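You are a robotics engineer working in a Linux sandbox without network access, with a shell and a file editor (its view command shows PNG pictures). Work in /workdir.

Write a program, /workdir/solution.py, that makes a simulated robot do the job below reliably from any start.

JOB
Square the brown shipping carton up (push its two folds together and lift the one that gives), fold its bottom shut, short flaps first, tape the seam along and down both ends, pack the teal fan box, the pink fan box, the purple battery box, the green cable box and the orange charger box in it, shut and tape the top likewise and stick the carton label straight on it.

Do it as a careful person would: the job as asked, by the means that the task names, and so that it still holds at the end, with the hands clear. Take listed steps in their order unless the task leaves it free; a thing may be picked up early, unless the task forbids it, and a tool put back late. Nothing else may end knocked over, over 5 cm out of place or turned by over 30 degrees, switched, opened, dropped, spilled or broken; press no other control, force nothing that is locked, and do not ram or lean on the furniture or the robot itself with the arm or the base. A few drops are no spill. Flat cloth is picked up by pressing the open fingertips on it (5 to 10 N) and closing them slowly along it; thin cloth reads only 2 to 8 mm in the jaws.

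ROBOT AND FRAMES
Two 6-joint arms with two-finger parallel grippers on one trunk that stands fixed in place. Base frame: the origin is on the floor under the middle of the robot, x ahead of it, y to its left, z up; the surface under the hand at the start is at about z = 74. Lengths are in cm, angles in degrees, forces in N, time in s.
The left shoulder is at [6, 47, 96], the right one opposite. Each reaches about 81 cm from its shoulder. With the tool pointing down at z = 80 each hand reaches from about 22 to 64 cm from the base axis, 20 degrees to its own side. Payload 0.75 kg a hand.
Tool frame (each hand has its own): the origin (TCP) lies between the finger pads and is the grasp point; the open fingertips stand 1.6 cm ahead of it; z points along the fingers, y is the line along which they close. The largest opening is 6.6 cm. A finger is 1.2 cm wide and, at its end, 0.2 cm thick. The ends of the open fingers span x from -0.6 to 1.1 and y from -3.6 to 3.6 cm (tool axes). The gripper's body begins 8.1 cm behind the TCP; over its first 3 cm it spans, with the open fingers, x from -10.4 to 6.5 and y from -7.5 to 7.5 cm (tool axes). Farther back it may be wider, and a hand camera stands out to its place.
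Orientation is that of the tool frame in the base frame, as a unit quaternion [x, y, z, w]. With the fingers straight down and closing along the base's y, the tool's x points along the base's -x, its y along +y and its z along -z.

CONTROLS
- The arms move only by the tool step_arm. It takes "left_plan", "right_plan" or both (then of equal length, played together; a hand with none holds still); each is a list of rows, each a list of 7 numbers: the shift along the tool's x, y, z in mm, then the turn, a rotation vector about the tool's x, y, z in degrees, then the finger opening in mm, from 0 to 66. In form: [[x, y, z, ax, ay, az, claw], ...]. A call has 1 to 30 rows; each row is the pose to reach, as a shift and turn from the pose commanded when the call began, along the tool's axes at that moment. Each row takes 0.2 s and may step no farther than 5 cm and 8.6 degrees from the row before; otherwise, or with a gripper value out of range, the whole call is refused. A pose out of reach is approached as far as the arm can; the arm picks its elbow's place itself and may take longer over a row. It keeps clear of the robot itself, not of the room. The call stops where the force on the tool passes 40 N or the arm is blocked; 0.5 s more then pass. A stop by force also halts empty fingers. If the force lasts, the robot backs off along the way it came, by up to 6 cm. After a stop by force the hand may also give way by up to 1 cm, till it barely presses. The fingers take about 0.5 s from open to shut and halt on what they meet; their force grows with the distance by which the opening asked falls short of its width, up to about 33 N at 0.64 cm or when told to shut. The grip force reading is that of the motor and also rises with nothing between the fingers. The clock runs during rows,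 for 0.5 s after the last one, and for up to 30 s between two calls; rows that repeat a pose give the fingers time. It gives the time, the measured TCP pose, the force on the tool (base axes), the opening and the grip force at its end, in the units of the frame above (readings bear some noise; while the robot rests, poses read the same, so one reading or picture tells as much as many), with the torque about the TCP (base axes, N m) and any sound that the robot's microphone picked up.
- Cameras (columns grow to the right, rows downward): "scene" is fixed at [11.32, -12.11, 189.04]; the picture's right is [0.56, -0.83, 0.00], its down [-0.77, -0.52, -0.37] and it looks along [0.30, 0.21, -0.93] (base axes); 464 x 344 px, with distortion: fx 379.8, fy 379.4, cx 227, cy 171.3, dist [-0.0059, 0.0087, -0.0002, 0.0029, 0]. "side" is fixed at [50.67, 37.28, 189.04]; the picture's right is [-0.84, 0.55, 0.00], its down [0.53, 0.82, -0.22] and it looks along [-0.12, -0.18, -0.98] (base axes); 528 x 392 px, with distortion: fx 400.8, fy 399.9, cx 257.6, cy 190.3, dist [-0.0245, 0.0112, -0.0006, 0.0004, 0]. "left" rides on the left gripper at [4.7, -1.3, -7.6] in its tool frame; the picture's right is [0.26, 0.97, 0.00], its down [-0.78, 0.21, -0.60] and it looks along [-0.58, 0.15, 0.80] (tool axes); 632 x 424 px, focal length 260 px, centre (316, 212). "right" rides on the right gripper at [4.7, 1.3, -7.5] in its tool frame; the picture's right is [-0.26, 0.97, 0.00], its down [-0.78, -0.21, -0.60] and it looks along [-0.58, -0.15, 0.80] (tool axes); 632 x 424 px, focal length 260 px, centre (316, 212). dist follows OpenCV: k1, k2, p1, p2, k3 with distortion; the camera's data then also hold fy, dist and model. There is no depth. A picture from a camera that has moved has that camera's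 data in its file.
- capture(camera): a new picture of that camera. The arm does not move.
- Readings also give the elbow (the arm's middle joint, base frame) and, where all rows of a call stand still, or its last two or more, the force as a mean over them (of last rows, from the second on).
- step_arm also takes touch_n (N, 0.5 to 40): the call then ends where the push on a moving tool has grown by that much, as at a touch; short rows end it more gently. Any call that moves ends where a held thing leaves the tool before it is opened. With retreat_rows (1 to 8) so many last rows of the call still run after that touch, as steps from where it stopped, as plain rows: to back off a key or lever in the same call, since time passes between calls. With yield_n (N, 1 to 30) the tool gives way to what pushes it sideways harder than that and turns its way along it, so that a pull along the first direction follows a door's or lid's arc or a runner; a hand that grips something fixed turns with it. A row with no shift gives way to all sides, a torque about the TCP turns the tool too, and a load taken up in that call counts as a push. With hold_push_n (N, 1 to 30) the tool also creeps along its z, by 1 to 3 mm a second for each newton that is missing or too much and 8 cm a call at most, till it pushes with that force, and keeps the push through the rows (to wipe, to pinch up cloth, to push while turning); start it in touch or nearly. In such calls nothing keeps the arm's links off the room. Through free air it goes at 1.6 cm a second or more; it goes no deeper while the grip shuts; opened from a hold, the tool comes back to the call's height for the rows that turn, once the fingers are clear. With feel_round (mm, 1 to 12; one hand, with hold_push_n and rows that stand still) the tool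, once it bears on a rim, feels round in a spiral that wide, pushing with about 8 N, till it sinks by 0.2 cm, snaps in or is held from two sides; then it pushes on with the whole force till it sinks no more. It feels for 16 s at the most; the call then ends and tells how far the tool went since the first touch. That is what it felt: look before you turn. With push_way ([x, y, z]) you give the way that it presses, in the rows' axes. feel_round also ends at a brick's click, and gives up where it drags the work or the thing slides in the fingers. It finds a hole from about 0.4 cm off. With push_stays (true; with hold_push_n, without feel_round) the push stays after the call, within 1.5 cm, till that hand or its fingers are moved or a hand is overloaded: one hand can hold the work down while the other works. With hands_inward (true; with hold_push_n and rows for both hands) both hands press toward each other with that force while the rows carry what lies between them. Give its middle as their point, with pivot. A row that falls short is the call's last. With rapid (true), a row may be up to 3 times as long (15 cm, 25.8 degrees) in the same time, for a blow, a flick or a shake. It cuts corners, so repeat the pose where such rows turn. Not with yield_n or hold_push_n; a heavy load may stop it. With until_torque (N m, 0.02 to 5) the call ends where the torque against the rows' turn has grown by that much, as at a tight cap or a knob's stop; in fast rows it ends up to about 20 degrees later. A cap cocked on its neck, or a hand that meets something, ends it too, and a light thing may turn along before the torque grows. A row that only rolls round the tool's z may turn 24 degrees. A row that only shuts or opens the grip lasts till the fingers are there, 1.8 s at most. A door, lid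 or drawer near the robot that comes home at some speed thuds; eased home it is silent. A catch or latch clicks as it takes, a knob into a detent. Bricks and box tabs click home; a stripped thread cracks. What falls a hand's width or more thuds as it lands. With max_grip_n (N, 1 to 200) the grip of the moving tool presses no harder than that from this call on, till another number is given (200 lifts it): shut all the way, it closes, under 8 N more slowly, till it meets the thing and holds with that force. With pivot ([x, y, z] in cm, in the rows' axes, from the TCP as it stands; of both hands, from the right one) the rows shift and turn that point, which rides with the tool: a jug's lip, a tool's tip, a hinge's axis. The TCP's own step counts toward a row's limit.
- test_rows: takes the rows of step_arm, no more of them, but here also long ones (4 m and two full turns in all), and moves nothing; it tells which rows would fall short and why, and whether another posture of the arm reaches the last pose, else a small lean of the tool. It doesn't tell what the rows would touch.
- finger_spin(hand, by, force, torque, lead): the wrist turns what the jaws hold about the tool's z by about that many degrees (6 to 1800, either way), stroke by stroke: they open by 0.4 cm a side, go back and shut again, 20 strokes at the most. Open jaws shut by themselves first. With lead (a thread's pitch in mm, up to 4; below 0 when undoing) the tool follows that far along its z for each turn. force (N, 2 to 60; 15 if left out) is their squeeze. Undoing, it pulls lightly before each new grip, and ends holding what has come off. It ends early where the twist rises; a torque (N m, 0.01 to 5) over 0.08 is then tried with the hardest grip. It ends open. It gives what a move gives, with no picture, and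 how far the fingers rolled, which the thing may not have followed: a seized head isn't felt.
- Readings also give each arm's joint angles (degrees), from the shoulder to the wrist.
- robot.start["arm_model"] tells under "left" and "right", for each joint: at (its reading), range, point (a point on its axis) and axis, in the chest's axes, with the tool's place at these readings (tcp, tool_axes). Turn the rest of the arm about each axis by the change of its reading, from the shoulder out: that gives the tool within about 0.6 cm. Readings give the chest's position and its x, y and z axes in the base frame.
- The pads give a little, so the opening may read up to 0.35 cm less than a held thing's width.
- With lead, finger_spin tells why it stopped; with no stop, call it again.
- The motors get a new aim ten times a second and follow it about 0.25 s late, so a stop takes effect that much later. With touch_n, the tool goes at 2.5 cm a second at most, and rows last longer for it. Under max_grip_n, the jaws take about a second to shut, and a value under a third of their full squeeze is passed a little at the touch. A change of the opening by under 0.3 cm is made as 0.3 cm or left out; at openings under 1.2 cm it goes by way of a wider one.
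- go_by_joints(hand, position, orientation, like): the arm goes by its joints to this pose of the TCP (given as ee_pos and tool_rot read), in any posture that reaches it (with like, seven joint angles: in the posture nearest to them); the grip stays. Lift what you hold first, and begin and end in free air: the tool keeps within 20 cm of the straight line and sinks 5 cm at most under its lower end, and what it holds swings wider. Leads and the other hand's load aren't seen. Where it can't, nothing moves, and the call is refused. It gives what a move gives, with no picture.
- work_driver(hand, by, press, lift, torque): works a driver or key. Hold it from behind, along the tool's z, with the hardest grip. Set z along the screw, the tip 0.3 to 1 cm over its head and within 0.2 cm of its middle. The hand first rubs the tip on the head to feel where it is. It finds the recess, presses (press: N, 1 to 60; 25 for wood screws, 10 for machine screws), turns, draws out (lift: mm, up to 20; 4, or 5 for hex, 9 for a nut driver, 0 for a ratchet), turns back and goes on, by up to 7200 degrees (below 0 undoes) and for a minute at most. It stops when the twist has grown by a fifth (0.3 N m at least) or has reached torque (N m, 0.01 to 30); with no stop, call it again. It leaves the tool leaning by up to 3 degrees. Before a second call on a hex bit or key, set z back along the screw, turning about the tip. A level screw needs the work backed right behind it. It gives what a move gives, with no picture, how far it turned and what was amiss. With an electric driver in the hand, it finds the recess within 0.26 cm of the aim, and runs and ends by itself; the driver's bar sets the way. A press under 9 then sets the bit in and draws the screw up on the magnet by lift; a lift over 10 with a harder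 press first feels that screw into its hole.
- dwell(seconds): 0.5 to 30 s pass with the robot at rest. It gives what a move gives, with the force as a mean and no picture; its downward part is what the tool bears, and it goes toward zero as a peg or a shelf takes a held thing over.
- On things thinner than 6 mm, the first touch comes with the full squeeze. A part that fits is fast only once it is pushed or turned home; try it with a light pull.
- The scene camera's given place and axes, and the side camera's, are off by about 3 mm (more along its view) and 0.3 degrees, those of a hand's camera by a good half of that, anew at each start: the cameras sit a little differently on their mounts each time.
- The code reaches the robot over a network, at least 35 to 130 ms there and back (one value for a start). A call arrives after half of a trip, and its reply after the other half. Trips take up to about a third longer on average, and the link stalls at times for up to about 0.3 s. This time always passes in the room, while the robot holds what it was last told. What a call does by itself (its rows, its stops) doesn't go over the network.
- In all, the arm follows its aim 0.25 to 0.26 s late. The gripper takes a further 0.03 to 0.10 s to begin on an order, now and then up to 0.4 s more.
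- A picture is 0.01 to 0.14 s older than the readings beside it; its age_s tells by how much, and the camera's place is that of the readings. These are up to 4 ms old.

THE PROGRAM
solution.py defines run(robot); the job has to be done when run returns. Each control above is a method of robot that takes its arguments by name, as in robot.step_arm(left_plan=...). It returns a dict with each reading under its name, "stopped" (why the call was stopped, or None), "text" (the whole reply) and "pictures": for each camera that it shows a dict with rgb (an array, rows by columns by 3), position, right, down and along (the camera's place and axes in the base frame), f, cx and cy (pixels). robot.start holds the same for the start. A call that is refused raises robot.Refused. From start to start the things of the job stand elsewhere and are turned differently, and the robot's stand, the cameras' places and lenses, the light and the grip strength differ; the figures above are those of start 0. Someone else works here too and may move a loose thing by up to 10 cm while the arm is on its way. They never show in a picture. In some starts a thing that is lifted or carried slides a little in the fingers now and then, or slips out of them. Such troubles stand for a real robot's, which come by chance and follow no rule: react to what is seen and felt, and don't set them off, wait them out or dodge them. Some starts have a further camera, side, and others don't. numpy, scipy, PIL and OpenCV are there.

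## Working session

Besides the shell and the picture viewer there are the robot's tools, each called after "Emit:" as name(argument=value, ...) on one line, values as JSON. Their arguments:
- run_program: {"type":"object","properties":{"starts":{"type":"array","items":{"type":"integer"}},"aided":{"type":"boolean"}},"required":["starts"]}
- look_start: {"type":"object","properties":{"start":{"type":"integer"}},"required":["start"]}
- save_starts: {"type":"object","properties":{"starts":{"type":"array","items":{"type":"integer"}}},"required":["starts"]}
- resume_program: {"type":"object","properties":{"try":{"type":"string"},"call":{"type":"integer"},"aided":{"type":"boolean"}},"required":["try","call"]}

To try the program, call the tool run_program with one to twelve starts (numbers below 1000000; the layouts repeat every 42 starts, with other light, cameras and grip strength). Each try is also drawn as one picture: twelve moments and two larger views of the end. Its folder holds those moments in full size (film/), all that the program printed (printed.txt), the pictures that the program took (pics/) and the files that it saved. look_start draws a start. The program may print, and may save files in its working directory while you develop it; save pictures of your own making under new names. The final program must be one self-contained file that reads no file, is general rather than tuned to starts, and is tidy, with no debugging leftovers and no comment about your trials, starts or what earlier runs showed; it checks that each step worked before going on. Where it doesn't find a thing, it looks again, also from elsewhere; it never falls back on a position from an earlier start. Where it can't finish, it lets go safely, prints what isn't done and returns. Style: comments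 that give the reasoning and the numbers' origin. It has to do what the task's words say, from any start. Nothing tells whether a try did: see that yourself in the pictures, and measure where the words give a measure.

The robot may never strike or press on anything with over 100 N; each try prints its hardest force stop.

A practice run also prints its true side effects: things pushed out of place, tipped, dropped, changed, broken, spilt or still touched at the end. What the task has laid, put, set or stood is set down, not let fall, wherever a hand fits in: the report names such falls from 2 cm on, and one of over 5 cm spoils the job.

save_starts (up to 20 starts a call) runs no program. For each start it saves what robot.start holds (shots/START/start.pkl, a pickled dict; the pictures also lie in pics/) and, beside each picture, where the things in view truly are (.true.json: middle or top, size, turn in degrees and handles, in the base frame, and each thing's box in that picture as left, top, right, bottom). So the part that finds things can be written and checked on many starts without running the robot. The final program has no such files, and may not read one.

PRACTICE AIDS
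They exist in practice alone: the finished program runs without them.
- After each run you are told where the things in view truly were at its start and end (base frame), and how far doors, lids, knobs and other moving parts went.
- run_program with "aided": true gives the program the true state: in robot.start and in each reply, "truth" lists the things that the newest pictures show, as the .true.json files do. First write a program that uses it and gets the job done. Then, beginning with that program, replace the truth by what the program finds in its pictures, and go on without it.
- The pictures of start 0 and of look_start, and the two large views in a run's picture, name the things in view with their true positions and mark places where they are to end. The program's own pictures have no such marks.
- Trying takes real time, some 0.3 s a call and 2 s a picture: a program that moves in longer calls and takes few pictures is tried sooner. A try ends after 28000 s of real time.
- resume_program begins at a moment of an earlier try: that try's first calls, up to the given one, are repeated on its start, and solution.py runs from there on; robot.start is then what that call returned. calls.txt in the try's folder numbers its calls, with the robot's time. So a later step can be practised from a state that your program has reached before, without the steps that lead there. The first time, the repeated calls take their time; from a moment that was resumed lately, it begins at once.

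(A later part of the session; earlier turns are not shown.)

```bash
cd /workdir && cat src/8_pack.py src/9_label.py src/A_run.py; cat dev.py
```

```text
# ---------------------------------------------------------------------------------------------
# Packing
# ---------------------------------------------------------------------------------------------

FLOOR = 0.75  # the folded bottom flaps
SHELF = FLOOR + FAN[2]


@dataclass(frozen=True)
class Berth:
    """How a box is gripped, and where the middle of its bottom goes in the carton."""
    size: tuple
    point: np.ndarray
    axes: np.ndarray
    depth: float      # of the fingertips under the box's top
    dip: float = 90   # of the hand, along the box
    along: float = 0  # of the fingers from the box's middle

    @property
    def tips(self):
        return vec(self.along, 0, self.size[2] - self.depth)

    def holding(self, point, axes, claw=0.0):
        """The hand with the box's bottom at this point."""
        grip = pointing(0, self.dip)
        return Way(point, axes @ grip, claw, at=TIP - self.tips @ grip)

    def taking(self, box, lean, claw):
        """The hand at the standing box. If it leans sideways, the box tips square to the jaws as they shut."""
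        return Way(box(*self.tips + Z * claw / 4 * abs(sin(lean))), box.axes @ rot(X, lean) @ pointing(0, self.dip), claw)

    def eyeing(self, box):
        """Turned as for the grip, so that the arm's errors are the same in the look and in the grip."""
        return looking(box(0, 0, self.size[2]), box.axes @ pointing(0, self.dip), 31 - self.size[2])

    def tilted(self, by):
        """Gripped at another dip. In the carton the hand stands as before, so the box lands on one end."""
        axes = self.axes @ rot(Y, -by)
        rise = self.size[0] / 2 * (abs(axes[2, 0]) - abs(self.axes[2, 0]))
        return replace(self, dip=self.dip + by, axes=axes, point=self.point + rise * Z)


# The hand is nearly as wide as the carton, so the fans go in leaning and rock back against the long
# walls. The flat boxes lie on them, between the short flaps' ends. The charger box is too high for
# that; the fingers only just enter the gap between the fans, so it hangs from one end to reach down.
BERTHS = dict(teal=Berth(FAN, vec(5.7, 0, FLOOR + 1.0), rot(Y, -20) @ rot(Z, -90), 3.3),
              pink=Berth(FAN, vec(-5.7, 0, FLOOR + 1.0), rot(Y, 20) @ rot(Z, -90), 3.3),
              purple=Berth(SMALL, vec(4.6, -0.7, SHELF), rot(Z, 0), 1.7, 75),
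              green=Berth(SMALL, vec(-4.6, -0.7, SHELF), rot(Z, 180), 1.7, 75),
              orange=Berth(CHARGER, vec(0, 5.8, 2.5), rot(X, -30) @ rot(Z, -90), 1.1, 120, 2.5))
OVER_FLAPS = BOARD + WALL + FLAP + 2.5


class Packer(Taper):

    def choose_grip(self, colour, box):
        """Either end ahead, and leaning no more than keeps the hand off the robot, the carton and the wall."""
        blocks = *BASE, Block(self.carton, (2 * WIDE + 1, 2 * LONG + 1, OVER_FLAPS))
        leans = (0,) if SIZES[colour] == FAN else (0, -7, 7, -14, 14)

        def cost(grip):
            place, berth, lean = grip
            way = berth.taking(place, lean, OPEN)
            ways = way, *map(self.left.reaching, (way.backed(5), way.shifted(10 * Z), berth.eyeing(place)))
            angles = [self.left.solve(way, spare=2) for way in ways]
            if any(q is None for q in angles) or np.ptp(angles, axis=0).max() > 120:
                return np.inf
            body = np.vstack([way.tcp + HAND_BODY @ way.axes.T for way in ways])
            lack = max(1 - min(self.wall - 1 - body[:, 1].max(), *(b.gap(body).min() for b in blocks)), 0)
            straight = 3 * max(16 - min(q[4] for q in angles), 0)  # a straight wrist spins at the least move
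            return 30 * lack + straight + abs(berth.dip - BERTHS[colour].dip) + 1.5 * abs(lean) + abs(angles[0][5]) / 30

        return min(itertools.product((box, box.moved(yaw=180)), (BERTHS[colour].tilted(by) for by in (0, -7, 7, -14, 14)),
                                     leans), key=cost)

    def holds(self, colour):
        """The pads give by up to 0.35 cm."""
        return self.left.way.claw == 0 and -0.55 < self.left.opening - SIZES[colour][1] < 0.25

    def lift(self, arm):
        """Takes the hand straight up, until what it holds is over the carton's flaps."""
        way = replace(arm.way, push=0 * Z)
        heights = np.linspace(0, max(TABLE + OVER_FLAPS + 3 - (way.tcp + way.axes @ TIP)[2], 0), 5)
        self.move({arm: [arm.reaching(way.shifted(height * Z)) for height in heights[1:]]}, step=2.5)

    def pick(self, colour):
        """Grips the box and tells its berth."""
        left, size = self.left, SIZES[colour]

        def hover(box):
            self.boxes[colour] = box
            place, berth, _ = self.choose_grip(colour, box)
            return left.reaching(berth.eyeing(place))

        self.approach(left, PALE_BOXES[colour], self.boxes[colour], hover, lambda views: self.seek_box(colour, views))
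        place, berth, lean = self.choose_grip(colour, self.boxes[colour])
        grip = berth.taking(place, lean, min(size[1] + 1.5 + abs(lean) / 20, OPEN))
        print('grip', colour, place, berth.dip, lean)
        self.move({left: left.reaching(grip.backed(berth.depth + 1.5))})
        self.arms.settle(left, within=0.12)
        if self.arms.touch(left, grip, 8, step=1) < 0.6:
            self.arms.grip(0, left)
        if not self.holds(colour):
            self.arms.grip(grip.claw, left)
            raise Trouble(f"the fingers missed the {colour} box")
        return berth

    def stow(self, berth):
        left = self.left

        def station(height, inward=0.0):
            point = berth.point + vec(-inward * np.sign(berth.point[0]), 0, height)
            return berth.holding(self.carton(*point), self.carton.axes @ berth.axes)

        self.find_carton(OPEN_CARTON, self.right)
        upright = pointing(self.carton.yaw + heading(berth.axes @ X), 90) @ pointing(0, berth.dip).T
        above = left.reaching(berth.holding(self.carton(0, berth.point[1] / 2 + 1, OVER_FLAPS), upright))
        self.move({left: above}, swing=True)
        self.move({left: station(8, 0.8)}, step=2)
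        self.move({left: station(1.5)}, step=1)
        self.move({left: station(-0.3)}, step=0.6, touching=True)
        self.arms.grip(min(berth.size[1] + 0.7, OPEN), left)
        self.move({left: left.way.backed(berth.depth + 1)}, step=1, touching=True)
        self.move({left: left.reaching(replace(above, claw=None, at=TIP))})

    def pack(self, colour):
        for attempt in range(6):
            try:
                if not self.holds(colour):
                    berth = self.pick(colour)
                self.lift(self.left)
                return self.stow(berth)
            except Trouble as trouble:
                print('retry', trouble)
                if attempt == 5:
                    raise
                self.lift(self.left)


# ---------------------------------------------------------------------------------------------
# The label
# ---------------------------------------------------------------------------------------------

HELD = LABEL_SIZE[0] / 2 - 1.6  # from its middle to the fingertips, within the 2.4 cm that overhang the feeder
LABEL_ASIDE = 4.6  # from the seam to its middle: the leaflet shows it centred on a long flap
STUCK_LABEL = replace(LABEL, paint=(("white",), ("table", "brown")), parts=(block(LABEL_SIZE, (0, 0, TOP)),))


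class Labeller(Packer):

    def take_label(self):
        """Pinches its free end, as level as the tape gun and the robot's base plate allow, and peels it off."""
        right = self.right

        def hover(label):
            self.label = label
            return right.reaching(looking(label(0, 0, LABEL_HEIGHT), label.axes @ DOWN, 24))

        def station(dip, claw, back=0.0, height=0.0):
            return Way(self.label(-HELD - back, 0, LABEL_HEIGHT + height), self.label.axes @ pointing(0, dip, 90), claw,
                       cocked=True)

        def cost(dip):
            way = station(dip, 3, 3)
            if any(right.solve(station(dip, 3, back, height), spare=2) is None for back, height in ((0, 0), (3, 8))):
                return np.inf
            return dip + 30 * max(1 - clearance(way.tcp, way.axes, BASE + gun_blocks(self.gun)), 0)

        self.approach(right, LABEL, self.label, hover, self.seek_label)
        dip = min(range(25, 56, 5), key=cost)
        self.move({right: station(dip, 3, 3, 8)}, swing=True)
        self.move({right: station(dip, 3, 3)}, step=2)
        self.arms.settle(right, within=0.12)
        # The hand rises as it shuts, or the upper fingertip would come down on the feeder's edge.
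        self.move({right: [station(dip, 3), station(dip, 1.8, 0, 0.3), station(dip, 0, 0, 0.9)]}, step=1, hold=4, touching=True)
        self.move({right: [station(dip, 0, 0.5, 2), station(dip, 0, 3, 6)]}, step=0.7)
        self.move({right: station(25, 0, 5, 14)}, step=1.5)

    def over_flap(self, height, back=0.0, claw=0.0):
        """The label's held end over its place. At a dip of 25 degrees the lower finger lies almost flat."""
        twist = rot(Y, self.twist)
        return Way(self.carton(LABEL_ASIDE, -HELD - back, TOP + height), self.carton.axes @ pointing(90, 25, 90) @ twist.T,
                   claw, cocked=True)

    def aim_label(self):
        """Holds the label over the carton and turns it straight; tells whether there is one in the fingers."""
        def shape(along, across, twist, droop):
            axes = self.carton.axes @ rot(Z, 90) @ rot(Y, droop) @ rot(Z, twist)
            return [self.right.here().point + (block(LABEL_SIZE) + (HELD + along, across, 0)) @ axes.T]

        self.twist = 0.0
        self.move({self.right: self.over_flap(9),
                   self.left: looking(self.carton(LABEL_ASIDE, 0, TOP + 5), pointing(-90, 70), 22)}, swing=True)
        for _ in range(3):
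            self.arms.settle(self.right)
            views = [self.eyes.hand(self.left)]
            numbers = fit(views, STUCK_LABEL.paint, shape, (0, 0, 0, 39), (1, 1.5, 20, 5))
            share, area = evidence(views, STUCK_LABEL.paint, shape(*numbers))
            print('label', np.round(numbers, 1), share, area)
            if share < 0.7 or area < 40:
                return False
            if abs(numbers[2]) < 2:
                break
            self.twist += numbers[2]
            self.move({self.right: self.over_flap(9)})
        return True

    def stick_label(self):
        """The free end goes down first. The left hand holds it there while the right one draws away, then smooths it."""
        left, right = self.both

        def pressing(y, height, claw, down=0.0):
            return Way(self.carton(LABEL_ASIDE, y, TOP + height), self.carton.axes @ pointing(-90, 65), claw, -down * Z)

        for _ in range(3):
            self.take_label()
            if self.aim_label():
                break
            self.withdraw(*self.both)
        else:
            raise Trouble("the label does not come off its feeder")
        self.move({right: self.over_flap(0.6)}, step=0.8, touching=True)
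        self.move({left: pressing(3, 4, 4)}, swing=True)
        self.move({left: pressing(3, 0, 4, 8)}, step=1)
        self.move({right: [self.over_flap(1, 0, 1), self.over_flap(1, 1.5, 1), self.over_flap(1.2, 4, 1),
                           self.over_flap(8, 8, 1)]}, step=0.7)
        self.withdraw(right)
        for claw in (0.8, 3.2, 5.6):
            for end in (-5.1, 5.1):
                self.move({left: [replace(left.way.shifted(1.2 * Z), push=0 * Z), pressing(-end / 4, 1.2, claw),
                                  pressing(-end / 4, 0, claw, 7), pressing(end, 0, claw, 7)]}, step=0.8)
        self.move({left: pressing(5, 5, OPEN)})
        self.withdraw(left)
        self.check_label()

    def check_label(self):
        views = self.find_carton(carton(TOP), *self.both)
        label = STUCK_LABEL.refine(views, self.carton.moved(LABEL_ASIDE, 0, 90))
        print('stuck', label and (self.carton.local(label()), wrap(label.yaw - self.carton.yaw - 90, 180)))
        if label is None or abs(wrap(label.yaw - self.carton.yaw - 90, 180)) > 6:
            raise Trouble("the label does not lie straight on the carton")


# ---------------------------------------------------------------------------------------------
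# The job
# ---------------------------------------------------------------------------------------------

class Job(Labeller):

    def shut(self, top):
        self.crease_short_flaps(top - BOARD)
        self.fold_long_flaps(top - BOARD)

    def shut_top(self):
        self.boxes.clear()
        self.withdraw(*self.both)
        self.find_carton(OPEN_CARTON, *self.both)
        self.shut(TOP)

    def let_go(self):
        """Sets down what the hands hold and takes them back out of the way, as far as the arms allow."""
        def back_off(arm):
            way = arm.here(TCP)
            self.arms.grip(max(arm.way.claw, min(arm.opening + 0.6, OPEN)), arm)
            steeper = rot(Y, 12 * max(way.axes[0, 2], 0)) @ way.axes  # backing level, it would meet the base plate
            self.move({arm: arm.reaching(way.backed(6, axes=steeper).shifted(Z))}, step=1.5, touching=True)
            self.lift(arm)

        actions = [self.return_gun, *(lambda arm=arm: back_off(arm) for arm in self.both), lambda: self.withdraw(*self.both)]
        for action in actions:
            try:
                action()
            except (Trouble, self.arms.robot.Refused) as trouble:
                print(f"While letting go, {trouble}.")

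    def attempt(self, name, step):
        """Each step begins with a look at how things stand, so it can be begun anew."""
        for _ in range(3):
            try:
                step()
                return True
            except (Trouble, self.arms.robot.Refused) as trouble:
                print(f"While {name}, {trouble}.")
                self.let_go()
        return False

    def steps(self):
        return [("finding the things", self.survey),
                ("squaring the carton", self.square),
                ("standing it bottom up", self.stand_on_head),
                ("folding the bottom shut", lambda: self.shut(BOTTOM)),
                ("taping the bottom to one end", lambda: self.first_strip(BOTTOM)),
                ("turning the carton round", lambda: self.turn_round(BOTTOM)),
                ("taping the bottom to the other end", lambda: self.second_strip(BOTTOM)),
                ("laying the carton over", self.lay_over),
                ("standing it upright", self.stand_upright),
                *((f"packing the {colour} box", lambda colour=colour: self.pack(colour)) for colour in BOXES),
                ("folding the top shut", self.shut_top),
                ("taping the top to one end", lambda: self.first_strip(TOP)),
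                ("turning the carton round", lambda: self.turn_round(TOP)),
                ("taping the top to the other end", lambda: self.second_strip(TOP)),
                ("sticking the label on", self.stick_label)]


def run(robot):
    job = Job(robot)
    steps = job.steps()
    while steps and job.attempt(*steps[0]):
        del steps[0]
    print("Not done: " + "; ".join(name for name, _ in steps) + "." if steps else "The carton is packed and labelled.")
"""development harness: logging, checkpoints, peeks"""
import sys,pickle,glob,os,time,traceback,inspect
sys.path.insert(0,'/workdir')
import job
from job import *
from PIL import Image,ImageDraw
np.set_printoptions(precision=1,suppress=True,linewidth=200)
import builtins
def print(*a,**k):
    with open('log.txt','a') as fh: builtins.print(*a,file=fh,**k)
job.print=print
class Proxy:
    def __init__(s,robot,n=0): s._r=robot; s.n=n; s.start=robot.start; s.last=robot.start; s.truth=robot.start.get('truth',[]); s.Refused=robot.Refused; s.clock=0; s.pics=[]
    def __getattr__(s,k):
        if k.startswith('_'): raise AttributeError(k)
        fn=getattr(s._r,k)
        def call(**kw):
            r=fn(**kw); s.n+=1; s.kw=kw; s.truth=r.get('truth',s.truth); s.clock=r.get('clock',s.clock)
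            if k!='capture':
                s.last=r
                odd={a[:40]:str(b)[:60] for a,b in r.items() if any(w in a for w in('reach','stopped in','heard','left the','slid'))}
                if odd: print('   !',s.n,odd,*([[(f(r[h+'_ee_pos']),f(r[h+'_ft_force'],0)) for h in ('left','right')]] if set(odd)!={'heard'} else []))
            return r
        return call
    def __getstate__(s): return {'n':s.n}
def f(v,n=1): return ' '.join(f'{x:.{n}f}' for x in v)
def state(truth,names=()):
    out=[]
    for t in truth:
        n=t['name'].replace('brown shipping carton','').strip()
        if 'now' in t:
            if abs(t['now'])>0.5 and not ('wall' in n and abs(t['now']-90)<3) and not ('bottom' in n and abs(t['now']-90)<1): out.append(''.join(w[0] for w in n.split())+f"{t['now']:.0f}")
        elif n=='': out.append(f"C[{f(t['centre'])}]{t['yaw']:.0f}/{t['tilt']}")
        elif 'gun' in n and 'gun' in names and 'handles' in t:
            c=np.array(t['centre']); d=c-np.array(t['handles'][0]); h=rot(Z,t['yaw'])@X
            phi=-np.degrees(np.arctan2(d[2],d@h))+10.95; cs,sn=cos(phi),sin(phi)
            out.append(f"gun[{f(c)}]{t['yaw']:.0f}/{t.get('tilt')} roller[{f(c+14.1*(h*cs-Z*sn)-5*(h*sn+Z*cs))}]{phi:.0f}")
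        elif any(w in n for w in names): out.append(f"{n.split()[0]}[{f(t.get('centre',t.get('top')))}]{t['yaw']:.0f}/{t.get('tilt')}")
    return ' '.join(sorted(out))
def harness(first=0,last=99,ckpt=None,peek=(),log=(),cams=None,names=(),custom=None,pre=None,size=30,every=lambda w:True,follow=False,skip=(),retry=True):
    def run(robot):
        P=Proxy(robot)
        if ckpt:
            J=pickle.load(open(glob.glob(f'/workdir/runs/{ckpt}*/ck{first}.pkl')[0],'rb')); P.n=J.arms.robot.n
            J.arms.robot=J.eyes.robot=P
            off=max(np.linalg.norm(a.reading[0]-robot.start[a.name+'_ee_pos']) for a in J.both)
            print('resumed, hands off by',round(off,2),state(P.truth))
            for a in J.both: a.way=Way(**vars(a.way))
            J.arms.take(robot.start); J.wall=getattr(J,'wall',65)
            if off>0.4 and not any(a.way.push.any() for a in J.both): J.arms.zero(*J.both)
        else: J=Job(P)
        cur=[first]; shots=[]; move=Arms.move; grip=Arms.grip
        def note(arms,where):
            with open('all.txt','a') as fh: builtins.print(f'#{P.n} {where}',*[f"{a.name[0].upper()} p[{f(a.here(a.way.at).point)}] e[{f(a.here(a.way.at).point-a.way.point)}] P[{f(a.way.push,0)}] F[{f(a.force,0)}] o{a.opening:.2f} s[{f(a.sag)}]" for a in arms],file=fh)
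            if cur[0] not in log and cur[0] not in peek or not every(where): return
            if cur[0] in peek:
                for c in cams or J.eyes.fixed:
                    v=View(P.capture(camera=c)['pictures'][c],1)
                    if c in J.eyes.fixed and J.carton:
                        px,d=v.project((list(arms)[-1].here().point if follow else J.carton(0,0,12))[None]); r=size*v.focal[0]/d[0]; u,w=px[0]
                        im=Image.fromarray(v.rgb).crop((u-r,w-r*.8,u+r,w+r*.8)).resize((300,240),Image.BICUBIC)
                    else: im=Image.fromarray(v.rgb).resize((300,240))
                    ImageDraw.Draw(im).text((2,2),f'{P.n} {where}',fill=(255,255,0)); shots.append(im)
            print(f'#{P.n} {where}',*[f"{a.name[0].upper()} {'p['+f(a.here(a.way.at).point)+'] ' if a.load else ''}e[{f(a.here(a.way.at).point-a.way.point)}] F[{f(a.force,0)}] o{a.opening:.1f}" for a in arms],'|',state(P.truth,names))
        def caller():
            fr=inspect.stack()[2]; return f'{fr.function}:{fr.lineno}'
        def moved(self,paths,*a,**k):
            w=caller()
            try: move(self,paths,*a,**k)
            finally:
                if not w.startswith(('withdraw','settle')): note(list(paths),w)
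        def gripped(self,claw,*arms,**k): w=caller(); grip(self,claw,*arms,**k); note(arms,w)
        Arms.move=moved; Arms.grip=gripped; J.move=J.arms.move
        hand,room=Eyes.hand,Eyes.room; views=[]
        def keep(v): views.append((cur[0],P.n,{k:x for k,x in vars(v).items() if k not in('masks','sums','hsv')},P.truth))
        def hand2(self,arm): v=hand(self,arm); keep(v); return v
        def room2(self): V=room(self); [keep(v) for v in V]; return V
        Eyes.hand,Eyes.room=hand2,room2
        def failed(e):
            W=Image.new('RGB',(1264,848))
            for j,c in enumerate(robot.start['pictures']): W.paste(Image.fromarray(P.capture(camera=c)['pictures'][c]['rgb']).resize((632,424)),(j%2*632,j//2*424))
            W.save(f'fail{P.n}.png')
            print('FAILED in',cur[0],'call',P.n,repr(e)[:90],state(P.truth,names),[f'{t.name}:{t.lineno}' for t in traceback.extract_tb(e.__traceback__)[1:] if t.name not in('moved','gripped')])
        try:
            if pre: pre(J)
            if custom: custom(J,P)
            for i,(name,step) in enumerate(J.steps()):
                if i<first or i>last or custom or i in skip: continue
                cur[0]=i; t=time.process_time()
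                def watched():
                    try: step()
                    except (Trouble,robot.Refused) as e: failed(e); raise
                if not (J.attempt(name,watched) if retry else watched() or 1): print('GAVE UP'); break
                c=J.carton; print(f'== {i} {name}: call {P.n} t={P.clock:.0f} cpu={time.process_time()-t:.0f} carton {c.x:.1f} {c.y:.1f} {c.yaw:.0f} |',state(P.truth,names))
                mv=J.move; J.move=None; pickle.dump(J,open(f'ck{i+1}.pkl','wb')); J.move=mv
        except Exception as e:
            failed(e)
        finally:
            Arms.move,Arms.grip,Eyes.hand,Eyes.room=move,grip,hand,room
            pickle.dump(views,open('views.pkl','wb'))
            for k in range(0,len(shots),24):
                S=shots[k:k+24]; W=Image.new('RGB',(300*min(6,len(S)),240*-(-len(S)//6)))
                for j,im in enumerate(S): W.paste(im,(j%6*300,j//6*240))
                W.save(f'peek{k//24}.png')
    return run
def load_views(run):
    out=[]
    for step,n,d,T in pickle.load(open(glob.glob(f'/workdir/runs/{run}*/views.pkl')[0],'rb')):
        v=View.__new__(View); v.__dict__.update(d,sums={},step=step,n=n,truth=T); out.append(v)
    return out
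def quick_top(J):
    J.find_carton(OPEN_CARTON,*J.both); J.dip=3; J.choose_spot(38.5,5.4); J.stand_up(5.4,90); J.find_carton(OPEN_CARTON,*J.both)
    J.shut(10.4); J.first_strip(10.4)
```

```bash
cd /workdir && ls runs | tail -5; cat lg.sh al.sh; nproc; for s in runs/120_*; do echo $s; cut -c1-220 $s/log.txt | grep -v "^   !" | head -70; done
```

```text
119_start28
119_start4
120_start17
120_start28
120_start4
#!/bin/bash
# lg.sh RUN [regex to drop]
for d in /workdir/runs/$1*; do echo "--- $d"; grep -v "'heard': '[rips, na]*'}\|as much as was asked\|^While [^l]\|${2:-^zzz}" $d/log.txt | sed 's/np.float64//g' | sed -E 's/([0-9]\.[0-9][0-9])[0-9]+/\1/g; s/ label\[[^ ]* [^ ]* [^ ]*//; s/ carton\[[^ ]* [^ ]* 81.5[^ ]*//; s/ cpu=[0-9]*//; s/^(== [0-9]+) [^:]*: call/\1/; s/ [blfr][bt]f-?[12]\b//g; s/the force on the tool passed its limit at/F/g; s/\(the readings are from[^)]*\)?//' | cut -c1-${W:-220}; done
#!/bin/bash
# al.sh RUN from to : moves between these calls, without the sag
awk -v a=$2 -v b=$3 '{n=substr($1,2)+0} n>=a&&n<=b' /workdir/runs/$1*/all.txt | sed -E 's/ s\[[^]]*\]//g; s/ P\[-?0 -?0 -?0\]//g; s/-0\.0/0/g; s/\b0\.0\b/0/g' | cut -c1-${W:-200}
2
runs/120_start17
== 0 finding the things: call 26 t=33 cpu=4 carton 35.5 3.1 -3 | C[36.2 12.0 74.2]-94/0 bw178 carton[58.7 -40.3 81.5]-97/0 lw2 rw2
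roomiest [35.5  3.2 -3. ] 0 0.0
level [1. 0.]
FAILED in 1 call 43 Trouble('a hand finds no room beside the flat carton') C[36.2 12.0 74.2]-94/0 bw178 carton[58.7 -40.3 81.5]-97/0 lw2 ['square:1087', 'open_flat:1080', 'prise:1020']
While squaring the carton, a hand finds no room beside the flat carton.
roomiest [35.5  3.6 -3. ] 0 0.0
level [-0. -0.]
tube [36.   3.4 -3.  89.9]
== 1 squaring the carton: call 83 t=128 cpu=4 carton 36.0 3.4 -3 | C[36.3 3.0 74.2]-93/0 carton[58.7 -40.3 81.5]-97/0
== 2 standing it bottom up: call 96 t=151 cpu=0 carton 33.9 4.2 -0 | C[25.2 4.1 88.1]-91/90 bbf-1 carton[58.7 -40.3 81.5]-97/0 lbf1 rbf-1
== 3 folding the bottom shut: call 109 t=190 cpu=0 carton 33.9 4.2 -0 | C[21.6 3.3 87.8]-82/89 bbf6 carton[58.7 -40.3 81.5]-97/0 fbf53 lbf89 rbf88
approach tape gun [ 48.9 -27.1  -0.8] [ 48.9 -27.1  -0.6]
aim [-4.   0.   1.9  0.1]
FAILED in 4 call 129 Trouble('the tape gun sits askew in the hand') C[19.8 9.2 88.1]-101/90 bbf17 carton[58.7 -40.3 81.5]-97/0 fbf3 lbf84 rbf87 ['<lambda>:1754', 'first_strip:1454', 'tape_right_end:1439', 'aim_gun:1404']
While taping the bottom to one end, the tape gun sits askew in the hand.
approach tape gun [ 48.9 -27.1  -0.6] [ 48.9 -26.9   0.4]
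FAILED in 4 call 163 Trouble('the right hand does not reach [45.  1. 98.]') C[18.6 7.9 88.1]-94/90 bbf4 carton[58.7 -40.3 81.5]-97/0 fbf3 lbf69 ['<lambda>:1754', 'first_strip:1454', 'tape_right_end:1439', 'aim_gun:1387',
While taping the bottom to one end, the right hand does not reach [45.  1. 98.].
While letting go, the right hand does not reach [ 48.  -0. 104.].
approach tape gun [ 48.9 -26.9   0.4]
FAILED in 4 call 187 Trouble('the arm was stopped: stopped in row 23 (right hand): the force on the tool passed C[18.0 10.3 87.8]-88/89 bbf5 carton[58.7 -40.3 81.5]-97/0 lbf66 rbf64 rtf-1 ['<lambda>:1754', 'first_strip:1
While taping the bottom to one end, the arm was stopped: stopped in row 23 (right hand): the force on the tool passed its limit at 42 N (the readings are from after the stop); the commanded pose is now the measured one.
While letting go, the right hand does not reach [ 48.   4. 100.].
GAVE UP
runs/120_start28
== 0 finding the things: call 26 t=34 cpu=4 carton 40.2 7.2 23 | C[37.5 15.8 74.2]-68/0 carton[40.3 -40.8 81.5]-55/0 label[42.4 -39.3 77.7]-55/0 lw2
roomiest [38.2  8.7  0. ] 0 5.2
roomiest [38.3  8.9 -0.5] 0 6.5
level [-0.1 -0.1]
tube [38.4  7.5  5.4  2.4]
tube [ 39.3  -3.3   8.1 179.2]
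tube [ 39.3  -3.2   7.8 179.3]
tube [ 39.3  -3.4   7.9 179.1]
FAILED in 1 call 107 Trouble('the carton does not stay square') bw178 carton[40.3 -40.8 81.5]-55/0 label[42.4 -39.3 77.7]-55/0 lw2 rw2 ['square:1097']
While squaring the carton, the carton does not stay square.
tube [ 39.3  -3.5   7.8 179.1]
tube [ 39.3  -3.4   7.8 179. ]
tube [ 39.3  -3.3   7.8 179.3]
tube [ 39.4  -3.5   7.8 179.1]
tube [ 39.4  -3.6   7.7 179. ]
FAILED in 1 call 162 Trouble('the carton does not stay square') bw178 carton[40.3 -40.8 81.5]-55/0 label[42.4 -39.3 77.7]-55/0 lw2 rw2 ['square:1097']
While squaring the carton, the carton does not stay square.
tube [ 39.4  -3.7   7.7 178.9]
tube [ 39.4  -3.6   7.7 179.1]
tube [ 39.4  -3.5   7.6 179.1]
tube [ 39.4  -3.6   7.7 179. ]
tube [ 39.4  -3.5   7.7 179.2]
FAILED in 1 call 217 Trouble('the carton does not stay square') bw178 carton[40.3 -40.8 81.5]-55/0 label[42.4 -39.3 77.7]-55/0 lw2 rw2 ['square:1097']
While squaring the carton, the carton does not stay square.
GAVE UP
runs/120_start4
== 0 finding the things: call 26 t=34 cpu=4 carton 33.9 4.9 1 | C[34.0 14.0 74.2]-90/0 bw178 carton[44.5 -39.0 81.5]-90/0 lw2 rw2
roomiest [33.9  4.9  0.9] -3 0.0
level [ 0.  -0.2]
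tube [34.5  3.1  3.  91.1]
== 1 squaring the carton: call 58 t=98 cpu=2 carton 34.5 3.1 3 | C[34.9 3.0 74.2]-89/0 carton[44.5 -39.0 81.5]-90/0
== 2 standing it bottom up: call 71 t=120 cpu=0 carton 34.0 3.9 -0 | C[25.0 3.8 88.1]-90/90 bbf-1 carton[44.5 -39.0 81.5]-90/0 lbf-1
== 3 folding the bottom shut: call 84 t=158 cpu=0 carton 34.0 3.9 -0 | C[24.4 3.8 88.1]-84/90 carton[44.5 -39.0 81.5]-90/0
approach tape gun [ 35.5 -25.9  10.6] [ 35.7 -25.9  10.6]
aim [ 0.5  0.4 -0.1  0.5]
strip ['rip, rip', 'rip, rip'] ['rip', '', 'snap']
== 4 taping the bottom to one end: call 123 t=216 cpu=1 carton 33.4 4.6 5 | C[24.5 3.8 88.1]-84/90 carton[44.5 -39.0 81.5]-90/0
== 5 turning the carton round: call 150 t=252 cpu=1 carton 37.0 4.2 1 | C[46.4 4.0 88.1]91/90 carton[44.5 -39.0 81.5]-90/0
approach tape gun [ 35.7 -25.9  10.6] [ 36.1 -25.8  10.6]
aim [1.2 0.5 0.1 0.2]
aim [0.2 0.5 0.1 0.2]
strip ['rip, rip', 'rip, rip, rip'] ['rip', '', 'snap']
== 6 taping the bottom to the other end: call 190 t=315 cpu=1 carton 37.1 4.1 1 | C[46.5 4.0 88.1]91/90 carton[44.5 -39.0 81.5]-90/0
== 7 laying the carton over: call 203 t=336 cpu=1 carton 32.6 3.8 -0 | C[32.9 3.5 74.2]90/0 carton[44.5 -39.0 81.5]-90/0 label[47.1 -39.0 77.7]-90/0
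== 8 standing it upright: call 216 t=359 cpu=0 carton 38.4 4.0 0 | C[29.5 3.7 79.2]90/90 btf-1 carton[44.5 -39.0 81.5]-90/0 ftf-1 rtf1
approach teal box [43.  33.9  0.1] [43.  33.5 -0.4]
grip teal Place(x=np.float64(42.97488524658086), y=np.float64(33.55119118350761), yaw=np.float64(-0.42646864808516227)) 90 0
== 9 packing the teal box: call 236 t=388 cpu=0 carton 38.5 4.2 1 | C[29.5 3.7 79.2]90/90 btf-1 carton[44.5 -39.0 81.5]-90/0 ftf-1 rtf1
approach pink box [ 48.6  48.8 -21.9] [ 48.6  48.7 -22. ]
grip pink Place(x=np.float64(48.632119140072675), y=np.float64(48.70336089261709), yaw=np.float64(-21.9838189955951)) 90 0
== 10 packing the pink box: call 257 t=418 cpu=0 carton 38.5 4.3 1 | C[29.5 3.7 79.2]90/90 btf-1 carton[44.5 -39.0 81.5]-90/0 ftf-1 rtf1
approach purple box [31.6 55.2 22.4] [31.7 55.1 22.2]
grip purple Place(x=np.float64(31.660129522699144), y=np.float64(55.0817888826956), yaw=np.float64(22.170809172095687)) 82 0
== 11 packing the purple box: call 276 t=445 cpu=0 carton 38.5 4.2 0 | C[29.5 3.7 79.2]90/90 btf-1 carton[44.5 -39.0 81.5]-90/0 ftf-1 rtf1
approach green box [ 22.6  35.8 -15.3] [ 22.6  35.9 -16.2]
grip green Place(x=np.float64(22.613531673947023), y=np.float64(35.90467427734849), yaw=np.float64(-16.196032413424945)) 89 -7
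== 12 packing the green box: call 296 t=474 cpu=0 carton 38.5 4.2 0 | C[29.5 3.7 79.2]90/90 btf-1 carton[44.5 -39.0 81.5]-90/0 ftf-1 rtf1
approach orange box [22.9 45.4 72.2] [22.8 45.1 71.1]
grip orange Place(x=np.float64(22.77310798395292), y=np.float64(45.14560108903468), yaw=np.float64(71.13884342752465)) 113 7
== 13 packing the orange box: call 317 t=509 cpu=1 carton 38.5 4.2 0 | C[29.4 3.6 79.2]90/90 btf-1 carton[44.5 -39.0 81.5]-90/0 ftf-1 rtf1
== 14 folding the top shut: call 335 t=550 cpu=0 carton 38.4 4.0 0 | C[28.6 3.5 79.2]94/90 btf90 carton[44.5 -39.0 81.5]-90/0 ftf90 ltf90 rtf90
approach tape gun [ 36.1 -25.8  10.6] [ 36.1 -25.9  11.2]
aim [1.1 0.4 0.1 0.5]
aim [-0.1  0.4  0.1  0.5]
strip ['rip', 'rip, rip, rip'] ['rip', 'snap, rip', 'snap']
== 15 taping the top to one end: call 376 t=608 cpu=1 carton 37.6 4.4 4 | C[28.6 3.4 79.2]94/90 btf90 carton[44.5 -39.0 81.5]-90/0 ftf90 label[47.1 -39.0 77.7]-90/0 ltf90 rtf90
== 16 turning the carton round: call 403 t=647 cpu=1 carton 32.4 4.8 -5 | C[41.7 4.0 79.2]-95/90 btf90 carton[44.5 -39.0 81.5]-90/0 ftf90 label[47.1 -39.0 77.7]-90/0 ltf90 rtf90
approach tape gun [ 36.1 -25.9  11.2] [ 36.2 -25.7  11.8]
aim [-1.4  0.5  0.1  0.3]
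aim [0.1 0.5 0.1 0.3]
strip ['rip', 'rip, rip, rip'] ['rip', 'snap, rip', 'snap']
== 17 taping the top to the other end: call 443 t=711 cpu=1 carton 32.4 4.7 -6 | C[41.7 4.0 79.2]-95/90 btf90 carton[44.5 -39.0 81.5]-90/0 ftf90 label[47.1 -39.0 77.7]-90/0 ltf90 rtf90
approach label [ 44.6 -38.9  -0.1] [ 44.6 -38.8   0.2]
label [-0.   0.1 -0.1 29.3] 0.997222331454467 93.15764694144345
stuck (array([5. , 0.1, 0. ]), np.float64(-0.578626298516653))
== 18 sticking the label on: call 476 t=776 cpu=1 carton 35.9 4.0 -2 | C[45.3 3.8 79.2]-92/90 btf90 carton[40.8 3.8 84.5]-3/0 ftf90 label[47.1 -39.0 77.7]-90/0 ltf90 rtf90
```

```bash
cd /workdir && for s in 28 4 17; do echo $s; grep "go:10[0-9][0-9]\|touch\|prise" runs/120_start$s/all.txt | head -14 | sed -E 's/ s\[[^]]*\]//g; s/ P\[-?0 -?0 -?0\]//g; s/-0\.0/0/g; s/\b0\.0\b/0/g' | cut -c1-200; done; ./al.sh 120_start17 97 112;  ./al.sh 120_start4 72 86
```

```text
28
#39 go:1009 L p[38.5 31.7 85.9] e[0 0.1 -0.1] F[2 0 2] o0.00 R p[37.8 -13.5 85.6] e[-0.3 0 -0.5] F[-4 -3 1] o0.00
#40 go:1009 L p[38.6 31.4 75.9] e[0.1 -0.2 -0.1] F[1 -0 2] o0.00 R p[38.1 -13.7 76.1] e[-0.1 -0.2 0] F[-0 -0 2] o0.00
#42 touch:321 L p[38.6 31.7 73.9] e[0 0 0] F[-4 1 6] o0.00
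#43 prise:1017 L p[39.2 31.7 74.5] e[0.7 0.1 0.3] F[-1 0 -4] o0.00
#44 touch:321 R p[38.9 -12.8 74.0] e[0.8 0.6 1.0] F[-3 -2 2] o0.00
#45 prise:1017 R p[38.8 -13.0 74.8] e[0.6 0.5 0.5] F[3 4 -3] o0.00
#46 go:1009 L p[37.9 26.8 74.9] e[-0.6 -3.8 1.0] P[-0 -22 -3] F[-3 2 1] o0.00 R p[36.1 -6.9 77.7] e[-2.0 5.5 1.9] P[0 22 0] F[5 5 -2] o0.00
#47 go:1009 L p[38.9 29.6 74.9] e[0.4 -1.0 0.5] P[-0 -6 -1] F[4 -1 -3] o0.00 R p[37.6 -6.0 87.0] e[-0.6 1.5 0.9] P[0 6 0] F[1 0 -3] o0.00
#48 go:1009 L p[39.6 31.8 74.6] e[1.1 -0.1 0.7] F[1 -1 2] o0.00 R p[38.7 -12.6 79.0] e[0.5 0.7 1.0] F[1 0 2] o0.00
#49 prise:1027 R p[38.5 -13.0 85.7] e[0.4 0.3 0.7] F[0 -0 -3] o0.00
4
#31 go:1009 L p[30.6 27.5 85.8] e[0.1 0 -0.2] F[1 0 1] o0.00 R p[31.1 -17.4 85.7] e[-0.1 0.1 -0.3] F[-1 -0 1] o0.00
#32 go:1009 L p[30.4 27.8 76.0] e[-0.1 0.3 0] F[1 -0 1] o0.00 R p[31.6 -17.5 76.1] e[0.3 0.1 0] F[0 1 1] o0.00
#34 touch:321 L p[30.6 27.3 74.0] e[0 0 0] F[-2 2 7] o0.00
#35 prise:1017 L p[31.0 27.0 74.6] e[0.5 -0.6 0.3] F[-0 1 -4] o0.00
#36 touch:321 R p[31.5 -17.4 73.9] e[0 0 0] F[1 -0 2] o0.00
#37 prise:1017 R p[31.5 -17.4 74.5] e[0.3 0.1 0.4] F[-0 -0 -3] o0.00
#38 go:1009 L p[31.2 26.4 74.5] e[0.6 -0.1 0.5] P[0 -22 -3] F[0 27 -1] o0.00 R p[31.9 -16.5 76.0] e[0.7 -0.1 0.3] P[-0 22 0] F[4 -22 -3] o0.00
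#39 go:1009 L p[30.9 26.5 74.7] e[0.3 0 0.2] P[0 -6 -1] F[0 6 -6] o0.00 R p[31.4 -11.5 86.7] e[0.3 0 0.7] P[-0 6 0] F[0 -5 -0] o0.00
#40 go:1009 L p[31.1 27.4 74.5] e[0.5 -0.4 0.3] F[1 -1 -1] o0.00 R p[31.6 -17.0 78.5] e[0.4 0.3 0.6] F[1 0 2] o0.00
#41 prise:1027 R p[31.4 -17.3 85.1] e[0.1 0 0.2] F[1 -0 -3] o0.00
#114 touch:321 R p[27.6 -29.0 75.0] e[0 0 0] F[-0 1 0] o2.16
#115 touch:324 L p[37.9 10.9 94.0] e[0.6 0.1 0.5] P[-0 0 -12] F[-2 4 21] o6.59
#181 touch:321 R p[27.8 -29.3 75.2] e[0 0 0] F[-1 0 3] o2.16
#182 touch:324 L p[40.2 15.7 93.7] e[0.1 0.2 0.3] P[0 0 -12] F[2 -1 22] o6.59
17
#31 go:1009 L p[36.6 25.8 85.8] e[-0.1 0 -0.2] F[-1 0 2] o0.00 R p[34.2 -19.4 85.5] e[0 -0.2 -0.5] F[-2 -2 0] o0.00
#32 go:1009 L p[37.1 25.7 76.0] e[0.4 -0.1 0] F[1 -0 2] o0.00 R p[34.6 -19.0 76.2] e[0.3 0.3 0.2] F[1 1 2] o0.00
#36 touch:321 L p[36.9 25.8 75.0] e[0 0 0] F[-1 -0 -1] o0.00
#37 prise:1017 L p[37.1 25.6 76.1] e[0.4 -0.2 0.8] F[-1 0 -3] o0.00
#38 touch:321 R p[34.8 -18.7 74.1] e[0 0 0] F[-2 -2 4] o0.00
#39 prise:1017 R p[34.8 -18.6 74.9] e[0.5 0.6 0.5] F[2 2 -3] o0.00
#55 go:1009 L p[36.6 26.0 86.0] e[-0.1 -0.2 0] F[1 -1 2] o0.00 R p[34.2 -18.9 86.1] e[-0.1 -0.2 0.1] F[-3 -2 1] o0.00
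#56 go:1009 L p[36.9 26.2 75.8] e[0.2 0 -0.2] F[0 -1 2] o0.00 R p[34.5 -18.4 75.6] e[0.2 0.4 -0.4] F[1 1 2] o0.00
#59 touch:321 L p[36.6 26.2 74.0] e[0 0 0] F[-2 0 5] o0.00
#60 prise:1017 L p[36.6 26.3 74.1] e[-0.1 0.1 -0.2] F[1 0 -3] o0.00
#61 touch:321 R p[34.3 -19.0 74.0] e[0 0 0] F[1 1 1] o0.00
#62 prise:1017 R p[34.1 -19.2 74.4] e[-0.2 -0.4 0.1] F[-0 0 -4] o0.00
#63 go:1009 L p[36.6 25.2 74.2] e[0 0 0.2] P[-1 -22 -3] F[1 24 -1] o0.00 R p[34.6 -17.8 75.9] e[0.2 -0.1 0] P[1 22 0] F[4 -19 -2] o0.00
#64 go:1009 L p[36.2 25.2 74.2] e[-0.4 0 -0.3] P[-0 -6 -1] F[2 3 -5] o0.00 R p[34.5 -13.0 86.3] e[-0.1 -0.2 0.2] P[0 6 0] F[-1 -3 -2] o0.00
#97 crease_short_flaps:1249 L p[33.9 20.5 105.2] e[-0.1 0.2 -0.5] F[-2 2 -1] o0.00 R p[33.5 -11.9 105.1] e[-0.3 0 -0.6] F[-3 -2 -2] o0.00
#98 crease_short_flaps:1250 L p[34.2 9.9 91.8] e[0.3 -0.5 0.4] F[0 -1 5] o0.00 R p[34.3 -1.9 92.2] e[0.5 0 0.8] F[2 2 5] o0.00
#100 crease_short_flaps:1253 L p[33.8 12.2 98.4] e[-0.1 -0.1 -0.3] F[0 -1 -3] o0.00 R p[33.8 -3.7 98.4] e[0 0.1 -0.3] F[-0 0 -2] o0.00
#101 fold_long_flaps:1277 L p[38.0 12.4 102.4] e[0.1 -0.1 0.3] F[1 1 2] o0.00 R p[29.7 -11.6 103.5] e[0.4 -0.3 0.4] F[3 3 -0] o6.59
#102 fold_long_flaps:1278 L p[37.9 12.6 98.2] e[0 0 0.2] F[0 -1 2] o0.00 R p[28.9 -6.4 97.2] e[-0.4 -0.1 -0.3] F[-2 -3 0] o6.59
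#103 fold_long_flaps:1280 L p[38.3 12.5 92.5] e[0.4 0 0.5] P[0 0 -14] F[2 -1 26] o0.00 R p[29.4 -4.7 92.7] e[0.1 0 0.7] P[0 0 -12] F[-1 -0 20] o6.59
#104 fold_long_flaps:1283 R p[30.1 -4.4 92.7] e[-0.7 0.3 0] P[0 0 -12] F[-2 3 14] o4.43
#105 fold_long_flaps:1287 R p[30.9 -2.3 94.4] e[-0.4 0.2 0.4] P[0 -0 -3] F[-3 -3 7] o5.83
#106 fold_long_flaps:1289 R p[31.4 -2.5 94.0] e[0.1 0 0.5] P[0 -0 -12] F[-2 -3 17] o0.00
#107 fold_long_flaps:1291 L p[45.7 11.0 99.6] e[-0.1 -0.1 -0.4] F[-5 2 -1] o6.59
#108 fold_long_flaps:1293 L p[38.4 11.9 94.9] e[1.3 0.8 1.5] P[-0 0 -12] F[-2 7 30] o6.59
#109 fold_long_flaps:1296 R p[31.0 -8.9 101.8] e[-0.2 0 0] F[4 4 -1] o0.00
#72 crease_short_flaps:1249 L p[34.3 20.1 105.4] e[0.2 0.2 -0.3] F[-3 3 -1] o0.00 R p[33.7 -12.7 105.5] e[-0.3 -0.6 -0.2] F[-2 -2 -1] o0.00
#73 crease_short_flaps:1250 L p[34.0 9.6 91.7] e[-0.1 -0.4 0.3] F[1 -2 4] o0.00 R p[34.3 -1.8 91.6] e[0.3 0.5 0.3] F[1 1 5] o0.00
#75 crease_short_flaps:1253 L p[33.9 11.6 98.3] e[-0.2 -0.3 -0.4] F[0 -0 -3] o0.00 R p[34.0 -4.0 98.1] e[0 0.2 -0.6] F[-0 1 -2] o0.00
#76 fold_long_flaps:1277 L p[38.1 12.4 102.3] e[0.1 0.1 0.3] F[0 -0 2] o0.00 R p[29.7 -11.5 103.7] e[0.3 0.2 0.6] F[4 3 0] o6.59
#77 fold_long_flaps:1278 L p[37.9 12.0 98.1] e[-0.2 -0.2 0.1] F[1 -0 2] o0.00 R p[29.3 -6.6 97.1] e[-0.2 0.1 -0.5] F[-2 -2 1] o6.59
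#78 fold_long_flaps:1280 L p[38.5 12.2 92.6] e[0.4 0 0.6] P[0 0 -14] F[1 -1 27] o0.00 R p[29.6 -4.8 92.4] e[0.1 0.2 0.5] P[0 0 -12] F[0 1 18] o6.59
#79 fold_long_flaps:1283 R p[30.5 -4.7 92.7] e[-0.5 0.3 -0.1] P[0 0 -12] F[1 6 12] o4.56
#80 fold_long_flaps:1287 R p[31.2 -2.4 94.5] e[-0.4 0.4 0.5] P[0 -0 -3] F[-2 -2 7] o5.83
#81 fold_long_flaps:1289 R p[31.6 -2.7 93.9] e[0.2 0.1 0.4] P[0 -0 -12] F[-2 -2 15] o0.00
#82 fold_long_flaps:1291 L p[45.9 10.9 99.8] e[-0.1 0.1 -0.1] F[-4 2 -1] o6.59
#83 fold_long_flaps:1293 L p[37.7 10.9 94.1] e[0.4 0 0.6] P[-0 0 -12] F[-2 4 22] o6.59
#84 fold_long_flaps:1296 R p[31.5 -9.5 101.9] e[0.2 -0.3 0] F[5 4 -1] o0.00
```

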